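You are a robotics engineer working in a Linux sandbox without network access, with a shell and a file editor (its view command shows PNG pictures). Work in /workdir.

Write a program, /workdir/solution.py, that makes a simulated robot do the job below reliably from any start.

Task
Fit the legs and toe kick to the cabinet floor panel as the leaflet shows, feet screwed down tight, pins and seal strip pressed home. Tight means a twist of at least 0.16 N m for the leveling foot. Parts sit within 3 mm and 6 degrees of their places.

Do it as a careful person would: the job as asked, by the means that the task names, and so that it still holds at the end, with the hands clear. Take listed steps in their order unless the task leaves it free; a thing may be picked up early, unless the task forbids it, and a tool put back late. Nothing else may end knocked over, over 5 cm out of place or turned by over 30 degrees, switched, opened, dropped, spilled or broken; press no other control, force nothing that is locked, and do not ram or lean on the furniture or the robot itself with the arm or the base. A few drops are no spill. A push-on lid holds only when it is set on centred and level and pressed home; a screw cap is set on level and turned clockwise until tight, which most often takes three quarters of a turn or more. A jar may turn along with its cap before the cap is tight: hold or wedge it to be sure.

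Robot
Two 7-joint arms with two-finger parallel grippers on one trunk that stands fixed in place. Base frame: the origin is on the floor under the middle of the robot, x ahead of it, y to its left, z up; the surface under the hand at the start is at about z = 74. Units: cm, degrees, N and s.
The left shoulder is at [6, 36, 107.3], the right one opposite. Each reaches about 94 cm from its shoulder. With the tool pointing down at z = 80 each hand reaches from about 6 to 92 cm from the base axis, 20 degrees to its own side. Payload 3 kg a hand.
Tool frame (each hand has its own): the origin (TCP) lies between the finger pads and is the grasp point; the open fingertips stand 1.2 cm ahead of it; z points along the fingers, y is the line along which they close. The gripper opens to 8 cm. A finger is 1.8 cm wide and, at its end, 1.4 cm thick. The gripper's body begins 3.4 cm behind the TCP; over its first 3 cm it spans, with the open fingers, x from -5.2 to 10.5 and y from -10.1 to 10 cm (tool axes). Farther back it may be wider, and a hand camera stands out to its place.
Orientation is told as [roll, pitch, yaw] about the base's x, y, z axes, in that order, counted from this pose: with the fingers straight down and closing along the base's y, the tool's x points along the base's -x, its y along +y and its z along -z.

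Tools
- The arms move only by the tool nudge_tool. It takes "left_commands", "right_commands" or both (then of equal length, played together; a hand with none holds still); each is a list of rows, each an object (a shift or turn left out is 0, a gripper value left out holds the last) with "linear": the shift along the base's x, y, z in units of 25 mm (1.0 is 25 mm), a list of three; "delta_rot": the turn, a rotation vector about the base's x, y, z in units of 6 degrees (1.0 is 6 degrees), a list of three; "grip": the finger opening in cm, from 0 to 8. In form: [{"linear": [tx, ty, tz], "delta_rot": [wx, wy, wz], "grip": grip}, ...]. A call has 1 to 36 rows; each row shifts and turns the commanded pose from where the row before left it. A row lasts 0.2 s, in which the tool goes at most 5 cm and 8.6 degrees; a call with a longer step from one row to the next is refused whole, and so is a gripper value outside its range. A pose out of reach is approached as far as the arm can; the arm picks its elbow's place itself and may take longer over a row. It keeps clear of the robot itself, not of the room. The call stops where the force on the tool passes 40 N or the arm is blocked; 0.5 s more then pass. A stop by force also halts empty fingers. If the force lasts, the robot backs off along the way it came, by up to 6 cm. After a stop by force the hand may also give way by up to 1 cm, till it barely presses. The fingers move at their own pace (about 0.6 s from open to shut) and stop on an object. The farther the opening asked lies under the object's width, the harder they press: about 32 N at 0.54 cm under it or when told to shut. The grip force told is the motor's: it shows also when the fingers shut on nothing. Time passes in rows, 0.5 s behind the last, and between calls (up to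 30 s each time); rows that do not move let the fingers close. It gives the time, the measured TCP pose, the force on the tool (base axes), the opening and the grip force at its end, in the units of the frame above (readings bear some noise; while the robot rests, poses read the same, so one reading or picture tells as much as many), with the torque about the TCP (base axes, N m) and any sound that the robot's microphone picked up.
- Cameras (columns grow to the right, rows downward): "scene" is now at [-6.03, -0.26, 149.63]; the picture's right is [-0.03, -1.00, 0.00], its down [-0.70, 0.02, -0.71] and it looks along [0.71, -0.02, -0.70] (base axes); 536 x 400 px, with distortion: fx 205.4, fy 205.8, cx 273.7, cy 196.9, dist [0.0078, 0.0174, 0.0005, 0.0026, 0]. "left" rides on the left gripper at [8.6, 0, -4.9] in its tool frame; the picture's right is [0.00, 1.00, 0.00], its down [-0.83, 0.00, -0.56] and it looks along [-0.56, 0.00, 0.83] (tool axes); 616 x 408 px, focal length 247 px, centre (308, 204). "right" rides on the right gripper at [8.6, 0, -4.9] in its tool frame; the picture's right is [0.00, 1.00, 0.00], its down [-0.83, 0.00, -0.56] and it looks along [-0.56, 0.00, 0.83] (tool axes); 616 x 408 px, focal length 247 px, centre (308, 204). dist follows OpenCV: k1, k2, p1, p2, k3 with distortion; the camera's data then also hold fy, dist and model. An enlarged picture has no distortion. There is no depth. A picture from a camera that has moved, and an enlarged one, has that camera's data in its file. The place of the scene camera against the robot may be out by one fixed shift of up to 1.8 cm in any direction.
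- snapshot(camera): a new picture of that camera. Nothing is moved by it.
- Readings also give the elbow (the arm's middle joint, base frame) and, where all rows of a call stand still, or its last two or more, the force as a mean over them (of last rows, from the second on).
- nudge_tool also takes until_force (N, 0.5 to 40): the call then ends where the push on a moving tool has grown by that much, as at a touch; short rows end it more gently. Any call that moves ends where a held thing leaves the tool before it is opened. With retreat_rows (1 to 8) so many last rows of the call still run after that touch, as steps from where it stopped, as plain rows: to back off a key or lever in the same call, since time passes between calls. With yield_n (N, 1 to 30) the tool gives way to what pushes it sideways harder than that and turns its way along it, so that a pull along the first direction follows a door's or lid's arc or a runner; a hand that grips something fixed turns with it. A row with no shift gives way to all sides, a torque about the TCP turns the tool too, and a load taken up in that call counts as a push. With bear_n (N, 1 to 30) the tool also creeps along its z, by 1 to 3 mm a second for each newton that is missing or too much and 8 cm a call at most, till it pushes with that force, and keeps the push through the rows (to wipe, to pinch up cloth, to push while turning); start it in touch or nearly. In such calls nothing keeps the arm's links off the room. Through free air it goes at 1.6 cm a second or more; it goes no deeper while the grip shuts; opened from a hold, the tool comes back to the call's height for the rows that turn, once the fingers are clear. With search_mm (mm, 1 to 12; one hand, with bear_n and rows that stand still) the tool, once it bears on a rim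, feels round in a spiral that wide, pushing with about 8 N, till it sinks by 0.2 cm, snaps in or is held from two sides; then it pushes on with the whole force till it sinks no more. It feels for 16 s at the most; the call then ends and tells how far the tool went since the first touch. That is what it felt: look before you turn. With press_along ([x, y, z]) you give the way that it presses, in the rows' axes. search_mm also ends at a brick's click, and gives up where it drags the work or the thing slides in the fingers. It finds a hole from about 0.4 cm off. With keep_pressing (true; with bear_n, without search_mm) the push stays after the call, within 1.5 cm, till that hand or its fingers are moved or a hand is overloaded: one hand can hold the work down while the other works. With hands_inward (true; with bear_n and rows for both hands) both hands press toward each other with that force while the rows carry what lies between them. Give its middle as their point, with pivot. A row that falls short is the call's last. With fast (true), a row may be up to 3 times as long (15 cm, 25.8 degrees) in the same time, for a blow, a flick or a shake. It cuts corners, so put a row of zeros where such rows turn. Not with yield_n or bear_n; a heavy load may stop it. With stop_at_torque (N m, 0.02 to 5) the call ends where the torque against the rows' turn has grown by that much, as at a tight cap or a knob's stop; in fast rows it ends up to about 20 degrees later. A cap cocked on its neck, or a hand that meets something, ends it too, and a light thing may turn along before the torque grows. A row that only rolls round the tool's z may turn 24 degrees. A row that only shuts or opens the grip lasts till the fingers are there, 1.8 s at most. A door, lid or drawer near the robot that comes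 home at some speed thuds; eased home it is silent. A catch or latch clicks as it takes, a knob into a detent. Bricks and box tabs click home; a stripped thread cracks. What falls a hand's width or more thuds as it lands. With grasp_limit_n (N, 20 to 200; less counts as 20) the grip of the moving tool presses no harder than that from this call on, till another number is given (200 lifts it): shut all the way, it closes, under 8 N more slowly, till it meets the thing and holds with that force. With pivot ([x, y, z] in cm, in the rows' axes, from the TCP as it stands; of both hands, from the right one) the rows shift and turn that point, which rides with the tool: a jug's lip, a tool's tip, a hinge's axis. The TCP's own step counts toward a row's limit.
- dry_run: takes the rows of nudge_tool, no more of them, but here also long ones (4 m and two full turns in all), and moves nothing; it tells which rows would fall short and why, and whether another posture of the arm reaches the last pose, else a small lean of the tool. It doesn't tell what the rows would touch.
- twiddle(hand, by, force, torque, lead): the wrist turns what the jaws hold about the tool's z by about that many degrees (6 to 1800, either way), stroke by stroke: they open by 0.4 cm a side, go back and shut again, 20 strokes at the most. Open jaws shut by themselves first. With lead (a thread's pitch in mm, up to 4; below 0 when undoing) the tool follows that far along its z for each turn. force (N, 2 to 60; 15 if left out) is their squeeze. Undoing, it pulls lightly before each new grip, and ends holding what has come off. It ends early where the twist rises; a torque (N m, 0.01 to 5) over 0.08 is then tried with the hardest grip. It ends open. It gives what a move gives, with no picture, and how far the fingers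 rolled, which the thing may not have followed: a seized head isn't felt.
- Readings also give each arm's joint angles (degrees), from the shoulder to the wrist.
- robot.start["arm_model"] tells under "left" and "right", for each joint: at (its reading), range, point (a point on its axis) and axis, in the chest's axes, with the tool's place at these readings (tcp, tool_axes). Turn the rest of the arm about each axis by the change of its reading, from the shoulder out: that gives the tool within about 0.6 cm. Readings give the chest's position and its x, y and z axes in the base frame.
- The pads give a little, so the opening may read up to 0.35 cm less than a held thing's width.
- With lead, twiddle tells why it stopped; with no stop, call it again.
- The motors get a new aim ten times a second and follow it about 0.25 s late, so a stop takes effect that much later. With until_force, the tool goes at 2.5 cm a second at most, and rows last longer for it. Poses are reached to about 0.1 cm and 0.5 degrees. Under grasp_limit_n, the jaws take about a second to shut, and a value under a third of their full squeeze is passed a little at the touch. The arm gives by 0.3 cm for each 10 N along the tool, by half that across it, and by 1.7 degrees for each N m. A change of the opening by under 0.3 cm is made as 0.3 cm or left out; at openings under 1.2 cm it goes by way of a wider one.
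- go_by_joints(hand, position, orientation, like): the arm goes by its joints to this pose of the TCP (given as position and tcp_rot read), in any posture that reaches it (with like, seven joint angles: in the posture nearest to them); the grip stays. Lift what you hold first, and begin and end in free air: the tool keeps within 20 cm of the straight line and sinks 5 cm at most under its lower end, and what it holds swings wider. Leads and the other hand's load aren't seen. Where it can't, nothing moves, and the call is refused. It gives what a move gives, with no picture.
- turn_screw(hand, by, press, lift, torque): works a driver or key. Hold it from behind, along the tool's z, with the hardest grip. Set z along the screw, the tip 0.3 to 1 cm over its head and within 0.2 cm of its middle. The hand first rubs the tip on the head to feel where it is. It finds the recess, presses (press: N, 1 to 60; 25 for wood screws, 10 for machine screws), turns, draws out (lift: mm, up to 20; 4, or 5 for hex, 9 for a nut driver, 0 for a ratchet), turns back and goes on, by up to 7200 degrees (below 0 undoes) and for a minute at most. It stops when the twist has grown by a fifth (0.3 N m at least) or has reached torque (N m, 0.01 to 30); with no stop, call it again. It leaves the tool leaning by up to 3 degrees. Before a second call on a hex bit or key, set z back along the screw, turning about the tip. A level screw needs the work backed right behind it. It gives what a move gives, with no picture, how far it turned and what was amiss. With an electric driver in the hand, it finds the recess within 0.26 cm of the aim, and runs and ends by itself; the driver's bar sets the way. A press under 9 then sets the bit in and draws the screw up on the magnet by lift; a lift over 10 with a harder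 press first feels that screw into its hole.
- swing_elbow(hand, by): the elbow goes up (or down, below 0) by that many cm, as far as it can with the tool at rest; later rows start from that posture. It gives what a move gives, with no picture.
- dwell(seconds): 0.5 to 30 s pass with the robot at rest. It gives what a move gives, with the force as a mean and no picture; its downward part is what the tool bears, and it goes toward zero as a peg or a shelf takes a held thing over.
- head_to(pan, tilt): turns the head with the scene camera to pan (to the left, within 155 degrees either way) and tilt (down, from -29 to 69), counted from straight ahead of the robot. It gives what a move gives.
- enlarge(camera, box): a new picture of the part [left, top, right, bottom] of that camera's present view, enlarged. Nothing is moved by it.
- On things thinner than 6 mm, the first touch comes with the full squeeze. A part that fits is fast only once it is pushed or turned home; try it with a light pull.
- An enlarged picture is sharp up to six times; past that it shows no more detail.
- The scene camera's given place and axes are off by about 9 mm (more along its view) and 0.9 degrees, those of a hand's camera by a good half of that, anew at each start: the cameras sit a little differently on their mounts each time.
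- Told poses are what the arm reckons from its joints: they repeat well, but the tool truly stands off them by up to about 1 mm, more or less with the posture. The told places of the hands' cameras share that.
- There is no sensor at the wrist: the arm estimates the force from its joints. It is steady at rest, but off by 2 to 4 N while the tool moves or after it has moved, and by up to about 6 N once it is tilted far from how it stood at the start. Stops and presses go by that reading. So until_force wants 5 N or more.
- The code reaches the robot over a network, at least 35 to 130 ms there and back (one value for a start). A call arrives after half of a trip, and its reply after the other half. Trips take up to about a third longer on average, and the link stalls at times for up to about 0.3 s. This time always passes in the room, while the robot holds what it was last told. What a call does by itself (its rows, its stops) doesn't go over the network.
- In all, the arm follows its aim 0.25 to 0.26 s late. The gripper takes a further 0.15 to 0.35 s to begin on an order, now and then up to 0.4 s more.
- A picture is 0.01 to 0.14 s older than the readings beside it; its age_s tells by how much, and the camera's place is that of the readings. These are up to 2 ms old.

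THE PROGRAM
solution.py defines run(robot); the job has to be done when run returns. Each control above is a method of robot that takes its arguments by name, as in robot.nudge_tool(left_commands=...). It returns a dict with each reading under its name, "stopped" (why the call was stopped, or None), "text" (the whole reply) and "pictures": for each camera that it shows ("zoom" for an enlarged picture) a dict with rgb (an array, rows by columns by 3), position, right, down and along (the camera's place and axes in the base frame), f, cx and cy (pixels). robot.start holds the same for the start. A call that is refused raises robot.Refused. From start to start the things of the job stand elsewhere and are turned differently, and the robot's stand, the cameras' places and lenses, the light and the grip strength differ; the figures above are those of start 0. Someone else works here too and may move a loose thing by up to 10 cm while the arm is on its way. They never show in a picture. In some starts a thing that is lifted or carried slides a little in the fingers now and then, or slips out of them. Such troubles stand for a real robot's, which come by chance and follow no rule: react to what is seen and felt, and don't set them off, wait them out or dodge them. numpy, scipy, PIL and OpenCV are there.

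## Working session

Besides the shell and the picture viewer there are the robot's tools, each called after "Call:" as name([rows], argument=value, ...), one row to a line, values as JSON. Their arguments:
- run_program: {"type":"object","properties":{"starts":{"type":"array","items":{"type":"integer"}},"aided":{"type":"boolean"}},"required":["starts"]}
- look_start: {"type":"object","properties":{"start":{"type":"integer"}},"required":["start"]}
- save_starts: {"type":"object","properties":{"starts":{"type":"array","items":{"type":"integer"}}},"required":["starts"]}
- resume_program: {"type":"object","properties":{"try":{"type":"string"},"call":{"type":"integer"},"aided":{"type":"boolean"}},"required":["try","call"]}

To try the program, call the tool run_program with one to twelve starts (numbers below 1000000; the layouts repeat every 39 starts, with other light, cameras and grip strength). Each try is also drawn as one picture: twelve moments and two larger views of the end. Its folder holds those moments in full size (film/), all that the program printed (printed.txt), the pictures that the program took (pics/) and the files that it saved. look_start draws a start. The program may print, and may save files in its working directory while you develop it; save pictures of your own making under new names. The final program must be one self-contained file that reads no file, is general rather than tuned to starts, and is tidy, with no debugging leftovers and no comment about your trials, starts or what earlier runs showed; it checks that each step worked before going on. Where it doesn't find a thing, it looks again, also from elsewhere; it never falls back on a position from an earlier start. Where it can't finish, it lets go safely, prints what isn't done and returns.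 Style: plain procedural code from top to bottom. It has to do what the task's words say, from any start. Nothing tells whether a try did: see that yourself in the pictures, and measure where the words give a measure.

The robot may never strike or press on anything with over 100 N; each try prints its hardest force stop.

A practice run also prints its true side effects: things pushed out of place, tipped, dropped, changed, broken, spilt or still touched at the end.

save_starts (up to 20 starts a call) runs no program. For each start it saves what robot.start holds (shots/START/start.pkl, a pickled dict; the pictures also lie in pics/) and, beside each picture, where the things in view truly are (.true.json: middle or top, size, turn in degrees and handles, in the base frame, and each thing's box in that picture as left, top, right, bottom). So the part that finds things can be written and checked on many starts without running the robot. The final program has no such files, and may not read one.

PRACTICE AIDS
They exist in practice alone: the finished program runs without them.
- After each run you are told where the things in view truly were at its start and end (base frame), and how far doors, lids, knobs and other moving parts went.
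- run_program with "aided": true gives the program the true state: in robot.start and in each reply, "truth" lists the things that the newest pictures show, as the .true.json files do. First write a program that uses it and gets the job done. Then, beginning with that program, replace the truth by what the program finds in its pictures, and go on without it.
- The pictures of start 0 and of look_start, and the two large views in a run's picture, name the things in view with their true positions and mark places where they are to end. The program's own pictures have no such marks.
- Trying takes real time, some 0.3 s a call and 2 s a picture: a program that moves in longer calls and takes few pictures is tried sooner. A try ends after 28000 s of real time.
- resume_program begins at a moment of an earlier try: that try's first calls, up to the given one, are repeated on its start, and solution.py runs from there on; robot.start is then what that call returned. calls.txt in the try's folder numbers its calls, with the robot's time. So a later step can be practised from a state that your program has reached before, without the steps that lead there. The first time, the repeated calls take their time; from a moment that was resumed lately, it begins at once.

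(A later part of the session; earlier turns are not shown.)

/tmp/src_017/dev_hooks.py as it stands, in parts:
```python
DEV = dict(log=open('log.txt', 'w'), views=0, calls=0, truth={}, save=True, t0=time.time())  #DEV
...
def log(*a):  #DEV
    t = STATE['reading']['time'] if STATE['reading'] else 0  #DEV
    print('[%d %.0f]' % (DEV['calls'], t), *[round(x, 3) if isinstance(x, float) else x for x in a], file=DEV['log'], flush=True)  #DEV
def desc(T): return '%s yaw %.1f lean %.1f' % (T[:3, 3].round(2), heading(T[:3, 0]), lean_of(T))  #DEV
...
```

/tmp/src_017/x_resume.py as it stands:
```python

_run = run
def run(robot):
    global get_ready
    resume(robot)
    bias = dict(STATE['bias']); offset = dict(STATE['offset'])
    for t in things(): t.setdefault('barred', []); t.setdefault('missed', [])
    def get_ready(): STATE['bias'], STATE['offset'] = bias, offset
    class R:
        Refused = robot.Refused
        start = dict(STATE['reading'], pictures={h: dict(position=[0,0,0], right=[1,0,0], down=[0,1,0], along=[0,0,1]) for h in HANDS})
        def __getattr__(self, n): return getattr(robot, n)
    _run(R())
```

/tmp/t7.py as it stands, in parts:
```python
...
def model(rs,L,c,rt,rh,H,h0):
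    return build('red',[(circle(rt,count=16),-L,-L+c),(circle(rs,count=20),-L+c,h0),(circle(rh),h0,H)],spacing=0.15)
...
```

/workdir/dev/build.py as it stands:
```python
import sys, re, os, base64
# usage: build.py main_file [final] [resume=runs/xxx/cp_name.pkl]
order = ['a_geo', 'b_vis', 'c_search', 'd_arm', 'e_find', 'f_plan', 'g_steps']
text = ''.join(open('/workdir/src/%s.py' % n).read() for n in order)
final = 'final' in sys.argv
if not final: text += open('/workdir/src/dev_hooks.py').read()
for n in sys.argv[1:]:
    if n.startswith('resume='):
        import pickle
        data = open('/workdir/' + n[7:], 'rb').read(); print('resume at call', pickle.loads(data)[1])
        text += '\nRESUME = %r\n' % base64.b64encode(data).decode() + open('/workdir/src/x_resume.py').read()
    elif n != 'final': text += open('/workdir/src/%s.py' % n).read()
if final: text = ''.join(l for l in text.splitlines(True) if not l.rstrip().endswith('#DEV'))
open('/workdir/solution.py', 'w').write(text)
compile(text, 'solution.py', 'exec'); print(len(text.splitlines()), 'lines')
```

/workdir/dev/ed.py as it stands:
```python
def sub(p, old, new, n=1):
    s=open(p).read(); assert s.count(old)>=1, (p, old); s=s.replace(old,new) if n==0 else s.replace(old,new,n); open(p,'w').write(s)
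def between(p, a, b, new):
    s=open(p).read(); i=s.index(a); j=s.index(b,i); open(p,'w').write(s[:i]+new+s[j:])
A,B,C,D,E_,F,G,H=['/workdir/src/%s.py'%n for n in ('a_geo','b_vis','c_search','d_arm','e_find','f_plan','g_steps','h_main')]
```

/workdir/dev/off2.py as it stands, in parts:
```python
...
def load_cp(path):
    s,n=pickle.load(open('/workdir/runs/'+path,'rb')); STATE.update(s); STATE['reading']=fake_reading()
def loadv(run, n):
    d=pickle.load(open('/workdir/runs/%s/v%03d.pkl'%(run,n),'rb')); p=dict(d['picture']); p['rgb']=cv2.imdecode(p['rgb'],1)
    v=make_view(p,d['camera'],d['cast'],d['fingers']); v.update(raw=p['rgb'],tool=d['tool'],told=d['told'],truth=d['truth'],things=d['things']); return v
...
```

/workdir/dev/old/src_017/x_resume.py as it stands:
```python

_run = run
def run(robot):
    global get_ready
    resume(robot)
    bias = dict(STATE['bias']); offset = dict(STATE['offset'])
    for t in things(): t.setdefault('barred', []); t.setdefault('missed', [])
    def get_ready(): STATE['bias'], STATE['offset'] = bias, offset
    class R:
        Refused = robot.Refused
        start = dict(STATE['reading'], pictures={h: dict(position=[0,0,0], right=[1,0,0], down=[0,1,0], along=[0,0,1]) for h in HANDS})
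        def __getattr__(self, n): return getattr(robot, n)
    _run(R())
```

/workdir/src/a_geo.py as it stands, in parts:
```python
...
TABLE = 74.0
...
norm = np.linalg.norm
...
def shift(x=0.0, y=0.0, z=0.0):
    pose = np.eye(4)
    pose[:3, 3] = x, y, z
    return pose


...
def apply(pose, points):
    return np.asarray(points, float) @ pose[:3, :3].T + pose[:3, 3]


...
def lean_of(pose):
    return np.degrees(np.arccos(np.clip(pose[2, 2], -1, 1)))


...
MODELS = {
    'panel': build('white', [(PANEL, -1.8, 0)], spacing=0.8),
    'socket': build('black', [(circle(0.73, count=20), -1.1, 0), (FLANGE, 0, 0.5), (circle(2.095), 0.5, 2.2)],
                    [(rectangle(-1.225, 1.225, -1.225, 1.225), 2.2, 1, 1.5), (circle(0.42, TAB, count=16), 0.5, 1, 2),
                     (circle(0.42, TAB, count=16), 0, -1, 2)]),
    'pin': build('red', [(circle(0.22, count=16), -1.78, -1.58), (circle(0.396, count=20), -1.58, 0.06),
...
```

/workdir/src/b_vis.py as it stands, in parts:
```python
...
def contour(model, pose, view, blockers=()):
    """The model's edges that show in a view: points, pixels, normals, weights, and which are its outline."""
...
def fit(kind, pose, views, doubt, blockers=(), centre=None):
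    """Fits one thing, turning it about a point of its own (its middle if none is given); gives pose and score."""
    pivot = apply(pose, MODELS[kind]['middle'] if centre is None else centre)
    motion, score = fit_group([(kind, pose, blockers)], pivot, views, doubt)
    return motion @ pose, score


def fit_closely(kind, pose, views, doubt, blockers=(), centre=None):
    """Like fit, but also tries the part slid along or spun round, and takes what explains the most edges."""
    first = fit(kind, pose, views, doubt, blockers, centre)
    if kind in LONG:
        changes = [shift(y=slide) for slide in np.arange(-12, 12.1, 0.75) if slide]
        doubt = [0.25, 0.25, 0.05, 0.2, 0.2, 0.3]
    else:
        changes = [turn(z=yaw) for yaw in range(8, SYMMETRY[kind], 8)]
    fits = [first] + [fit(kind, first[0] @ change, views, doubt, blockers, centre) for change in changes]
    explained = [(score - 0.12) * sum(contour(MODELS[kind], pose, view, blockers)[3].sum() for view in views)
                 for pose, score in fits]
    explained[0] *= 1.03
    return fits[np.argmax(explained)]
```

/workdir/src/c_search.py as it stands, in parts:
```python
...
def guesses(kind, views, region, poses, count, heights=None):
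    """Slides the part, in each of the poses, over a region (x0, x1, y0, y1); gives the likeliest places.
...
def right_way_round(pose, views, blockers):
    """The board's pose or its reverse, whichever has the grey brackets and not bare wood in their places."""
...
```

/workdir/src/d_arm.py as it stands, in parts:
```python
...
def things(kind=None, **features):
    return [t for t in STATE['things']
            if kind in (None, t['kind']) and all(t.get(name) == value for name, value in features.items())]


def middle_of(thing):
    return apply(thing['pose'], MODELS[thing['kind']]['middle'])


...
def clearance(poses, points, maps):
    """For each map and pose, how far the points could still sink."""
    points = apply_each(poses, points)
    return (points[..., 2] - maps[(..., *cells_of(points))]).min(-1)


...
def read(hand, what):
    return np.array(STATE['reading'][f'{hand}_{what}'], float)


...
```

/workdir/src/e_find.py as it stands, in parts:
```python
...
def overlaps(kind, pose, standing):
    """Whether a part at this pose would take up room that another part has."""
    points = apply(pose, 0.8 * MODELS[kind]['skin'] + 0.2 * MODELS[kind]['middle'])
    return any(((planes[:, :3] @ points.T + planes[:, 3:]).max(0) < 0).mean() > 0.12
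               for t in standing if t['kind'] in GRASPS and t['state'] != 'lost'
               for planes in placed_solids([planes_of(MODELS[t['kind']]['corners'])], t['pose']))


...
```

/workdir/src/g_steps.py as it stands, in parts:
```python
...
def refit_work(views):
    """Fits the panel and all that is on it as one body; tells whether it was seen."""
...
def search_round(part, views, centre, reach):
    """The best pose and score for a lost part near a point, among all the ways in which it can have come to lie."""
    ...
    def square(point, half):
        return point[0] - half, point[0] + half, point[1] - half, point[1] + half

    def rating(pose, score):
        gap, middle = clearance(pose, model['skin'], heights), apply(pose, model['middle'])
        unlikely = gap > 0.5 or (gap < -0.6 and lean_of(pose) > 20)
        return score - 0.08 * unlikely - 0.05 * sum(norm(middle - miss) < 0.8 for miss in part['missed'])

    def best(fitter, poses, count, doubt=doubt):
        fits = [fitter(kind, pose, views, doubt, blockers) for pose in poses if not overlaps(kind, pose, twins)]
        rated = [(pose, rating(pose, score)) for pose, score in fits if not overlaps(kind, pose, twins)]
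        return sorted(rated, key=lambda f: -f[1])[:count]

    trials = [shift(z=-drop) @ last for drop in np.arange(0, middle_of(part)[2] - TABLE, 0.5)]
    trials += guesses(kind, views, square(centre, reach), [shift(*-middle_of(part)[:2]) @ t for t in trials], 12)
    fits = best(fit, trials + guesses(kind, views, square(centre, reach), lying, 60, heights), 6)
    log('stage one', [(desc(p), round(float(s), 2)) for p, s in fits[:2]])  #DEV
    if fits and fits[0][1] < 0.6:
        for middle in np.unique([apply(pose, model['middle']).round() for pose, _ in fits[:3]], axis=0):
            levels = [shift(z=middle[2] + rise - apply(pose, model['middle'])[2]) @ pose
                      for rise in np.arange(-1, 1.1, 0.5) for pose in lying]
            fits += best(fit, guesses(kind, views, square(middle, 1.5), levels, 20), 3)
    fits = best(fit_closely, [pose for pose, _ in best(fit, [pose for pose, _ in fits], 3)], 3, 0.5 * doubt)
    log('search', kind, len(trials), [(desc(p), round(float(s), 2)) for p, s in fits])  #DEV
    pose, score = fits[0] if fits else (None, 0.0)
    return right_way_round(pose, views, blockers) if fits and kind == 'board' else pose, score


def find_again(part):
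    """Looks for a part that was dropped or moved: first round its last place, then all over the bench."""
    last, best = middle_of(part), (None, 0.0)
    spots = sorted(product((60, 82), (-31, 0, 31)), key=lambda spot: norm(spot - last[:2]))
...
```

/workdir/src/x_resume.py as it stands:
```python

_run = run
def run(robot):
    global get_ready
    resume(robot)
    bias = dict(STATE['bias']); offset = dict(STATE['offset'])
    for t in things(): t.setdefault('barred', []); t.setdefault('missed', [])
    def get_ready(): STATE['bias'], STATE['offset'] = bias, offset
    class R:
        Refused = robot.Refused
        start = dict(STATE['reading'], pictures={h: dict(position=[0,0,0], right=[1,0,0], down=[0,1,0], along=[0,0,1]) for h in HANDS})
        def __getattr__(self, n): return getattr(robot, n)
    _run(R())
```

```bash
cd /workdir && cat > /tmp/e5.py <<'EOF'
exec(open('/workdir/dev/ed.py').read())
between(B,"    fits = [first] + [fit(kind, first[0] @ change","XXXX" if 0 else "    return fits[np.argmax(explained)]","")
sub(B,"    return fits[np.argmax(explained)]\n",'''    return most_telling(kind, [first] + [fit(kind, first[0] @ change, views, doubt, blockers, centre)
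                                         for change in changes], views, blockers, 0.12)
''')
sub(B,'''def fit_closely(''','''def most_telling(kind, fits, views, blockers, chance):
    """Of rival fits (pose, score), the one that explains the most edges beyond chance; the first is preferred."""
    explained = [(score - chance) * sum(contour(MODELS[kind], pose, view, blockers)[3].sum() for view in views)
                 for pose, score in fits]
    explained[0] *= 1.03
    return fits[np.argmax(explained)]


def fit_closely(''')
between(G,"    def best(fitter, poses, count","    return right_way_round(pose, views, blockers) if fits",
'''    def best(fitter, poses, count, doubt=doubt):
        fits = [fitter(kind, pose, views, doubt, blockers) for pose in poses if not overlaps(kind, pose, twins)]
        unlike = []
        for pose, score in sorted(((pose, rating(pose, score)) for pose, score in fits), key=lambda f: -f[1]):
            if not overlaps(kind, pose, twins) and all(norm((pose - other)[:3, 2:]) > 0.4 for other, _ in unlike):
                unlike.append((pose, score))
        return unlike[:count]

    trials = [shift(z=-drop) @ last for drop in np.arange(0, middle_of(part)[2] - TABLE, 0.5)]
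    trials += guesses(kind, views, square(centre, reach), [shift(*-middle_of(part)[:2]) @ t for t in trials], 12)
    fits = best(fit, trials + guesses(kind, views, square(centre, reach), lying, 60, heights), 5)
    log('stage one', [(desc(p), round(float(s), 2)) for p, s in fits[:2]])  #DEV
    if not fits:
        return None, 0.0
    for middle in [apply(pose, model['middle']) for pose, _ in fits[:1 if fits[0][1] > 0.6 else 3]]:
        levels = [shift(z=middle[2] + rise - apply(pose, model['middle'])[2]) @ pose
                  for rise in np.arange(-1.5, 1.6, 0.5) for pose in lying]
        fits += best(fit, guesses(kind, views, square(middle, 1.5), levels, 24), 4)
    fits = best(fit_closely, [pose for pose, _ in best(fit, [pose for pose, _ in fits], 4)], 4, 0.5 * doubt)
    log('search', kind, len(trials), [(desc(p), round(float(s), 2)) for p, s in fits])  #DEV
    rivals = [f for f in fits if overlaps(kind, f[0], [dict(part, pose=fits[0][0], state='loose')])]
    pose, score = most_telling(kind, rivals or fits[:1], views, blockers, fits[0][1] / 2)
''')
sub(G,"    return right_way_round(pose, views, blockers) if fits and kind == 'board' else pose, score","    return right_way_round(pose, views, blockers) if kind == 'board' else pose, score")
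EOF
python3 /tmp/e5.py; sed -n '/^def most_telling/,$p' src/b_vis.py
cat > dev/search_cases.py <<'EOF'
# replays all logged searches; usage: search_cases.py pattern [kind]
exec(open('/workdir/dev/off2.py').read())
import io
for path in sorted(glob.glob('/workdir/runs/'+sys.argv[1])):
    run=os.path.basename(path); lines=open(path+'/log.txt').read().split('\n'); ids=[]; cp=None; first=False
    for i,l in enumerate(lines):
        m=re.search(r'view (\d+)',l)
        if m: ids.append(int(m[1]))
        m=re.search(r'CHECKPOINT (\S+)',l)
        if m: cp=m[1]; first=True
        m=re.search(r'\[(\d+) \d+\] search (\w+)',l)
        if m and first and (len(sys.argv)<3 or m[2] in sys.argv[2:]):
            first=False
            load_cp('%s/cp_%s.pkl'%(run,cp)); vs=[loadv(run,n) for n in ids[-3:]]
            part=things(state='lost')[0]
            DEV['log']=io.StringIO(); t=time.time()
            refit_work(vs)
            p,s=search_round(part,vs,middle_of(part)[:2],12)
            c=apply(p,MODELS[m[2]]['middle']) if p is not None else np.zeros(3)
            name=dict(pin='pin',leg='cabinet leg',socket='socket',foot='foot',clip='clip',board='board',seal='seal')[m[2]]
            tr=sorted([t for v in vs for t in v['truth'] if name in t['name']],key=lambda t:norm(np.array(t['centre'])-c))[:1]
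            print(run,m[1],m[2],p is not None and desc(p),round(s,2),'mid',c.round(1),[(t['centre'],t['tilt']) for t in tr],'%.0fs'%(time.time()-t),flush=True)
            if os.environ.get('V'): print(DEV['log'].getvalue())
EOF
(python3 dev/search_cases.py '018_start*' > /tmp/s18.txt 2>&1 &); python3 dev/search_cases.py '017_start*' pin leg; sleep 100; cat /tmp/s18.txt
```

```text
def most_telling(kind, fits, views, blockers, chance):
    """Of rival fits (pose, score), the one that explains the most edges beyond chance; the first is preferred."""
    explained = [(score - chance) * sum(contour(MODELS[kind], pose, view, blockers)[3].sum() for view in views)
                 for pose, score in fits]
    explained[0] *= 1.03
    return fits[np.argmax(explained)]


def fit_closely(kind, pose, views, doubt, blockers=(), centre=None):
    """Like fit, but also tries the part slid along or spun round, and takes what explains the most edges."""
    first = fit(kind, pose, views, doubt, blockers, centre)
    if kind in LONG:
        changes = [shift(y=slide) for slide in np.arange(-12, 12.1, 0.75) if slide]
        doubt = [0.25, 0.25, 0.05, 0.2, 0.2, 0.3]
    else:
        changes = [turn(z=yaw) for yaw in range(8, SYMMETRY[kind], 8)]
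    return most_telling(kind, [first] + [fit(kind, first[0] @ change, views, doubt, blockers, centre)
                                         for change in changes], views, blockers, 0.12)
017_start1 128 pin [74.43 20.07 76.59] yaw -0.1 lean 3.0 0.89 mid [74.4 20.1 76.3] [([74.4, 31.0, 76.3], 0)] 6s
017_start1 263 leg [90.07 29.94 73.97] yaw 105.4 lean 0.4 0.57 mid [90.  29.9 77.6] [([90.0, 29.9, 77.6], 0)] 19s
017_start1 294 leg [53.8  10.64 70.72] yaw 75.0 lean 3.5 0.8 mid [53.6 10.6 74.3] [([56.4, 16.1, 76.7], 89)] 24s
017_start6 187 pin [52.39 -7.28 76.96] yaw -98.8 lean 77.8 0.73 mid [52.4 -7.  76.9] [([52.4, -7.1, 76.8], 77)] 6s
018_start1 124 socket [65.1   1.22 76.9 ] yaw -90.6 lean 0.2 0.75 mid [65.1  0.1 77.5] [([65.0, 0.0, 77.5], 0)] 39s
018_start1 153 socket [69.35 -4.78 77.04] yaw 116.7 lean 15.3 0.75 mid [68.8 -3.7 77.3] [([68.7, -3.6, 77.3], 15)] 40s
018_start1 261 pin [62.99 -4.13 77.09] yaw -1.7 lean 179.4 0.69 mid [63.  -4.1 77.4] [([62.9, -4.2, 77.3], 180)] 7s
018_start1 295 pin [52.34 -7.65 77.55] yaw -1.5 lean 179.6 0.69 mid [52.3 -7.7 77.9] [([52.2, -7.7, 77.8], 180)] 5s
018_start1 329 pin [52.32 -7.6  77.57] yaw -2.7 lean 179.5 0.71 mid [52.3 -7.6 77.9] [([52.2, -7.6, 77.8], 180)] 5s
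018_start1 363 pin [52.28 -7.59 77.57] yaw -0.3 lean 179.5 0.72 mid [52.3 -7.6 77.9] [([52.2, -7.6, 77.8], 180)] 5s
018_start1 397 pin [52.27 -7.64 77.61] yaw -4.3 lean 179.5 0.69 mid [52.3 -7.6 77.9] [([52.2, -7.7, 77.8], 180)] 6s
018_start10 386 seal [ 79.76 -26.57  73.94] yaw 90.6 lean 2.2 0.79 mid [ 79.8 -26.5  74.5] [] 37s
```

```bash
cd /workdir && cat > /tmp/e6.py <<'EOF'
exec(open('/workdir/dev/ed.py').read())
between(G,"    def rating(pose, score):","    def best(fitter",
'''    def rating(pose, score):
        gap, middle = clearance(pose, model['skin'], heights), apply(pose, model['middle'])
        unlikely = gap > 0.5 or (gap < -0.6 and lean_of(pose) > 20)
        impossible = apply(pose, model['corners'])[:, 2].min() < TABLE - 0.6
        shown = edge_weight(kind, pose, views, blockers) / (edge_weight(kind, pose, views, ()) + 10)
        return (score - 0.3 * max(0.6 - shown, 0) - 0.08 * unlikely - impossible
                - 0.05 * sum(norm(middle - miss) < 0.8 for miss in part['missed']))

''')
between(B,"def most_telling(","    explained[0] *= 1.03",'''def edge_weight(kind, pose, views, blockers):
    return sum(contour(MODELS[kind], pose, view, blockers)[3].sum() for view in views)


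def most_telling(kind, fits, views, blockers, chance):
    """Of rival fits (pose, score), the one that explains the most edges beyond chance; the first is preferred."""
    explained = [(score - chance) * edge_weight(kind, pose, views, blockers) for pose, score in fits]
''')
EOF
python3 /tmp/e6.py; V=1 python3 dev/search_cases.py '017_start1' leg | cut -c1-330; sleep 120; cat /tmp/s18.txt | tail -n +9
```

```text
017_start1 263 leg [90.07 29.95 73.97] yaw 18.0 lean 0.4 0.57 mid [90.  29.9 77.6] [([90.0, 29.9, 77.6], 0)] 22s
[0 0] refit work by [ 0.046  0.03  -0.045] [ 0.  0. -0.] score 0.647
[0 0] stage one [('[90.07 29.95 73.97] yaw 19.5 lean 0.4', 0.58), ('[89.86 30.01 74.48] yaw 18.9 lean 2.3', 0.31)]
[0 0] search leg 38 [('[90.07 29.95 73.97] yaw 18.0 lean 0.4', 0.57), ('[90.06 29.96 83.05] yaw 21.2 lean 179.6', 0.27), ('[88.94 29.74 75.49] yaw 105.6 lean 91.7', 0.17), ('[89.22 29.26 76.17] yaw 134.9 lean 96.1', 0.17)]

017_start1 294 leg [60.16 16.09 76.62] yaw -93.9 lean 87.9 0.64 mid [56.6 16.1 76.8] [([56.4, 16.1, 76.7], 89)] 32s
[0 0] refit work by [-0.04   0.026  0.031] [ 0.  -0.   0.2] score 0.574
[0 0] stage one [('[60.62 15.74 75.41] yaw -105.4 lean 88.7', 0.31), ('[52.03 11.57 74.12] yaw -4.7 lean 2.8', 0.31)]
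[0 0] search leg 31 [('[60.16 16.09 76.62] yaw -93.9 lean 87.9', 0.64), ('[52.82 16.14 76.82] yaw -98.5 lean 91.0', 0.5), ('[52.   11.73 74.12] yaw 28.9 lean 1.8', 0.34), ('[60.67 15.69 75.26] yaw -94.9 lean 88.0', 0.34)]

018_start10 396 seal [ 86.96 -26.6   74.06] yaw 90.2 lean 1.6 0.79 mid [ 87.  -26.6  74.7] [] 39s
018_start16 221 leg [84.42 19.66 75.52] yaw -128.8 lean 89.6 0.73 mid [87.2 17.3 75.5] [([87.1, 17.3, 75.5], 90)] 18s
018_start16 238 leg [61.03  2.53 77.3 ] yaw -134.5 lean 89.7 0.81 mid [63.6 -0.  77.3] [([63.5, -0.1, 77.3], 90)] 24s
018_start16 255 leg [60.01  1.08 77.36] yaw -106.0 lean 90.1 0.83 mid [63.5  0.1 77.3] [([63.4, 0.1, 77.3], 90)] 21s
018_start16 272 leg [60.99  2.58 77.33] yaw -134.5 lean 89.9 0.81 mid [63.5  0.  77.3] [([63.4, 0.0, 77.3], 90)] 18s
018_start16 289 leg [62.57  3.46 77.3 ] yaw 14.3 lean 90.0 0.81 mid [63.5 -0.  77.3] [([63.4, -0.1, 77.3], 90)] 19s
018_start16 464 seal [ 66.76 -28.32  73.99] yaw 90.1 lean 1.6 0.76 mid [ 66.8 -28.3  74.6] [] 36s
```

```bash
cd /workdir && tail -n 5 /tmp/s18.txt; python3 dev/build.py h_main && head -c 2500 dev/mock.py; (time timeout 500 python3 dev/mock.py 1 0.05) 2>&1 | tail -12
```

```text
018_start16 255 leg [60.01  1.08 77.36] yaw -106.0 lean 90.1 0.83 mid [63.5  0.1 77.3] [([63.4, 0.1, 77.3], 90)] 21s
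018_start16 272 leg [60.99  2.58 77.33] yaw -134.5 lean 89.9 0.81 mid [63.5  0.  77.3] [([63.4, 0.0, 77.3], 90)] 18s
018_start16 289 leg [62.57  3.46 77.3 ] yaw 14.3 lean 90.0 0.81 mid [63.5 -0.  77.3] [([63.4, -0.1, 77.3], 90)] 19s
018_start16 464 seal [ 66.76 -28.32  73.99] yaw 90.1 lean 1.6 0.76 mid [ 66.8 -28.3  74.6] [] 36s
018_start16 525 seal [74.35 -0.77 83.22] yaw -179.7 lean 0.3 0.8 mid [74.3 -0.8 83.8] [] 45s
1843 lines
# logic test with a kinematic stand-in for the robot and for vision; troubles are thrown in at random
exec(open('/workdir/dev/off2.py').read())
import random, io, traceback
seed=int(sys.argv[1]); P=float(sys.argv[2]); random.seed(seed)
DEV['log']=open('/tmp/mock%d.log'%seed,'w'); checkpoint=lambda n: log('CP',n)
dev_call=lambda *a:None; truth_of=lambda p:None
class Mock:
    class Refused(Exception): pass
    def __init__(s):
        s.T={h:posture([48,38*SIDE[h],103],0) for h in HANDS}; s.g={h:8.0 for h in HANDS}; s.n=0; s.width=0
        s.start=dict(s.read(),pictures={h:dict(zip(('right','down','along','position'),(s.T[h]@MOUNT)[:3].T)) for h in HANDS})
    def read(s,**k):
        r=dict(time=s.n,stopped=None); s.n+=1
        for h in HANDS:
            r.update({h+'_position':s.T[h][:3,3].copy(),h+'_tcp_rot':Rotation.from_matrix((s.T[h]@DOWN)[:3,:3]).as_euler('xyz',degrees=True),h+'_joint angles':[0,0,0,90,0,0,wrist_state(h,s.T[h])[1]],h+'_opening':s.g[h]})
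        r.update(k); return r
    def nudge_tool(s,left_commands=None,right_commands=None,**o):
        k={}
        for h,rows in (('left',left_commands),('right',right_commands)):
            if rows is None: continue
            assert 1<=len(rows)<=36
            if o.get('until_force',0) in (24,38): k['heard']='snap'; rows=[dict(linear=[0,0,-1/2.5])]
            if o.get('until_force') in (9,8,14) and random.random()<P: rows=rows[:1]
            for r in rows:
                l=np.array(r.get('linear',[0,0,0]))*2.5; w=np.array(r.get('delta_rot',[0,0,0]))*6
                assert norm(l)<=5 and norm(w)<=8.6,(l,w)
                s.T[h]=shift(*(s.T[h][:3,3]+l))@turn(*w)@shift(*-s.T[h][:3,3])@s.T[h]
                if 'grip' in r: assert 0<=r['grip']<=8; s.g[h]=r['grip'] or s.width; s.width*=r['grip']>0
                assert wrist_state(h,s.T[h])[0]>-0.3,('reach',s.T[h][:3,3])
            if h in STATE['held'] and random.random()<P/8: k['stopped']='the held thing left the tool'
        return s.read(**k)
    def twiddle(s,**k): return s.read(stopped='torque' if random.random()>P else 'other')
    def dry_run(s,**k): return dict(text='')
    def go_by_joints(s,**k): return s.read()
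robot=Mock()
_take=take
def take(part,move): robot.width=move['width'] if random.random()>P/2 else 0; _take(part,move)
def look(hand):
    for holder, part in STATE['held'].items(): part['pose'] = tool(holder) @ part['grip']
def fit_group(*a,**k): return np.eye(4), (0.6 if random.random()>P/2 else 0.1)
def fit_closely(the socket is not where it was
the pin slipped out of the fingers
Done.
calls 321 s 20

real	0m20.544s
user	0m16.339s
sys	0m0.306s
```

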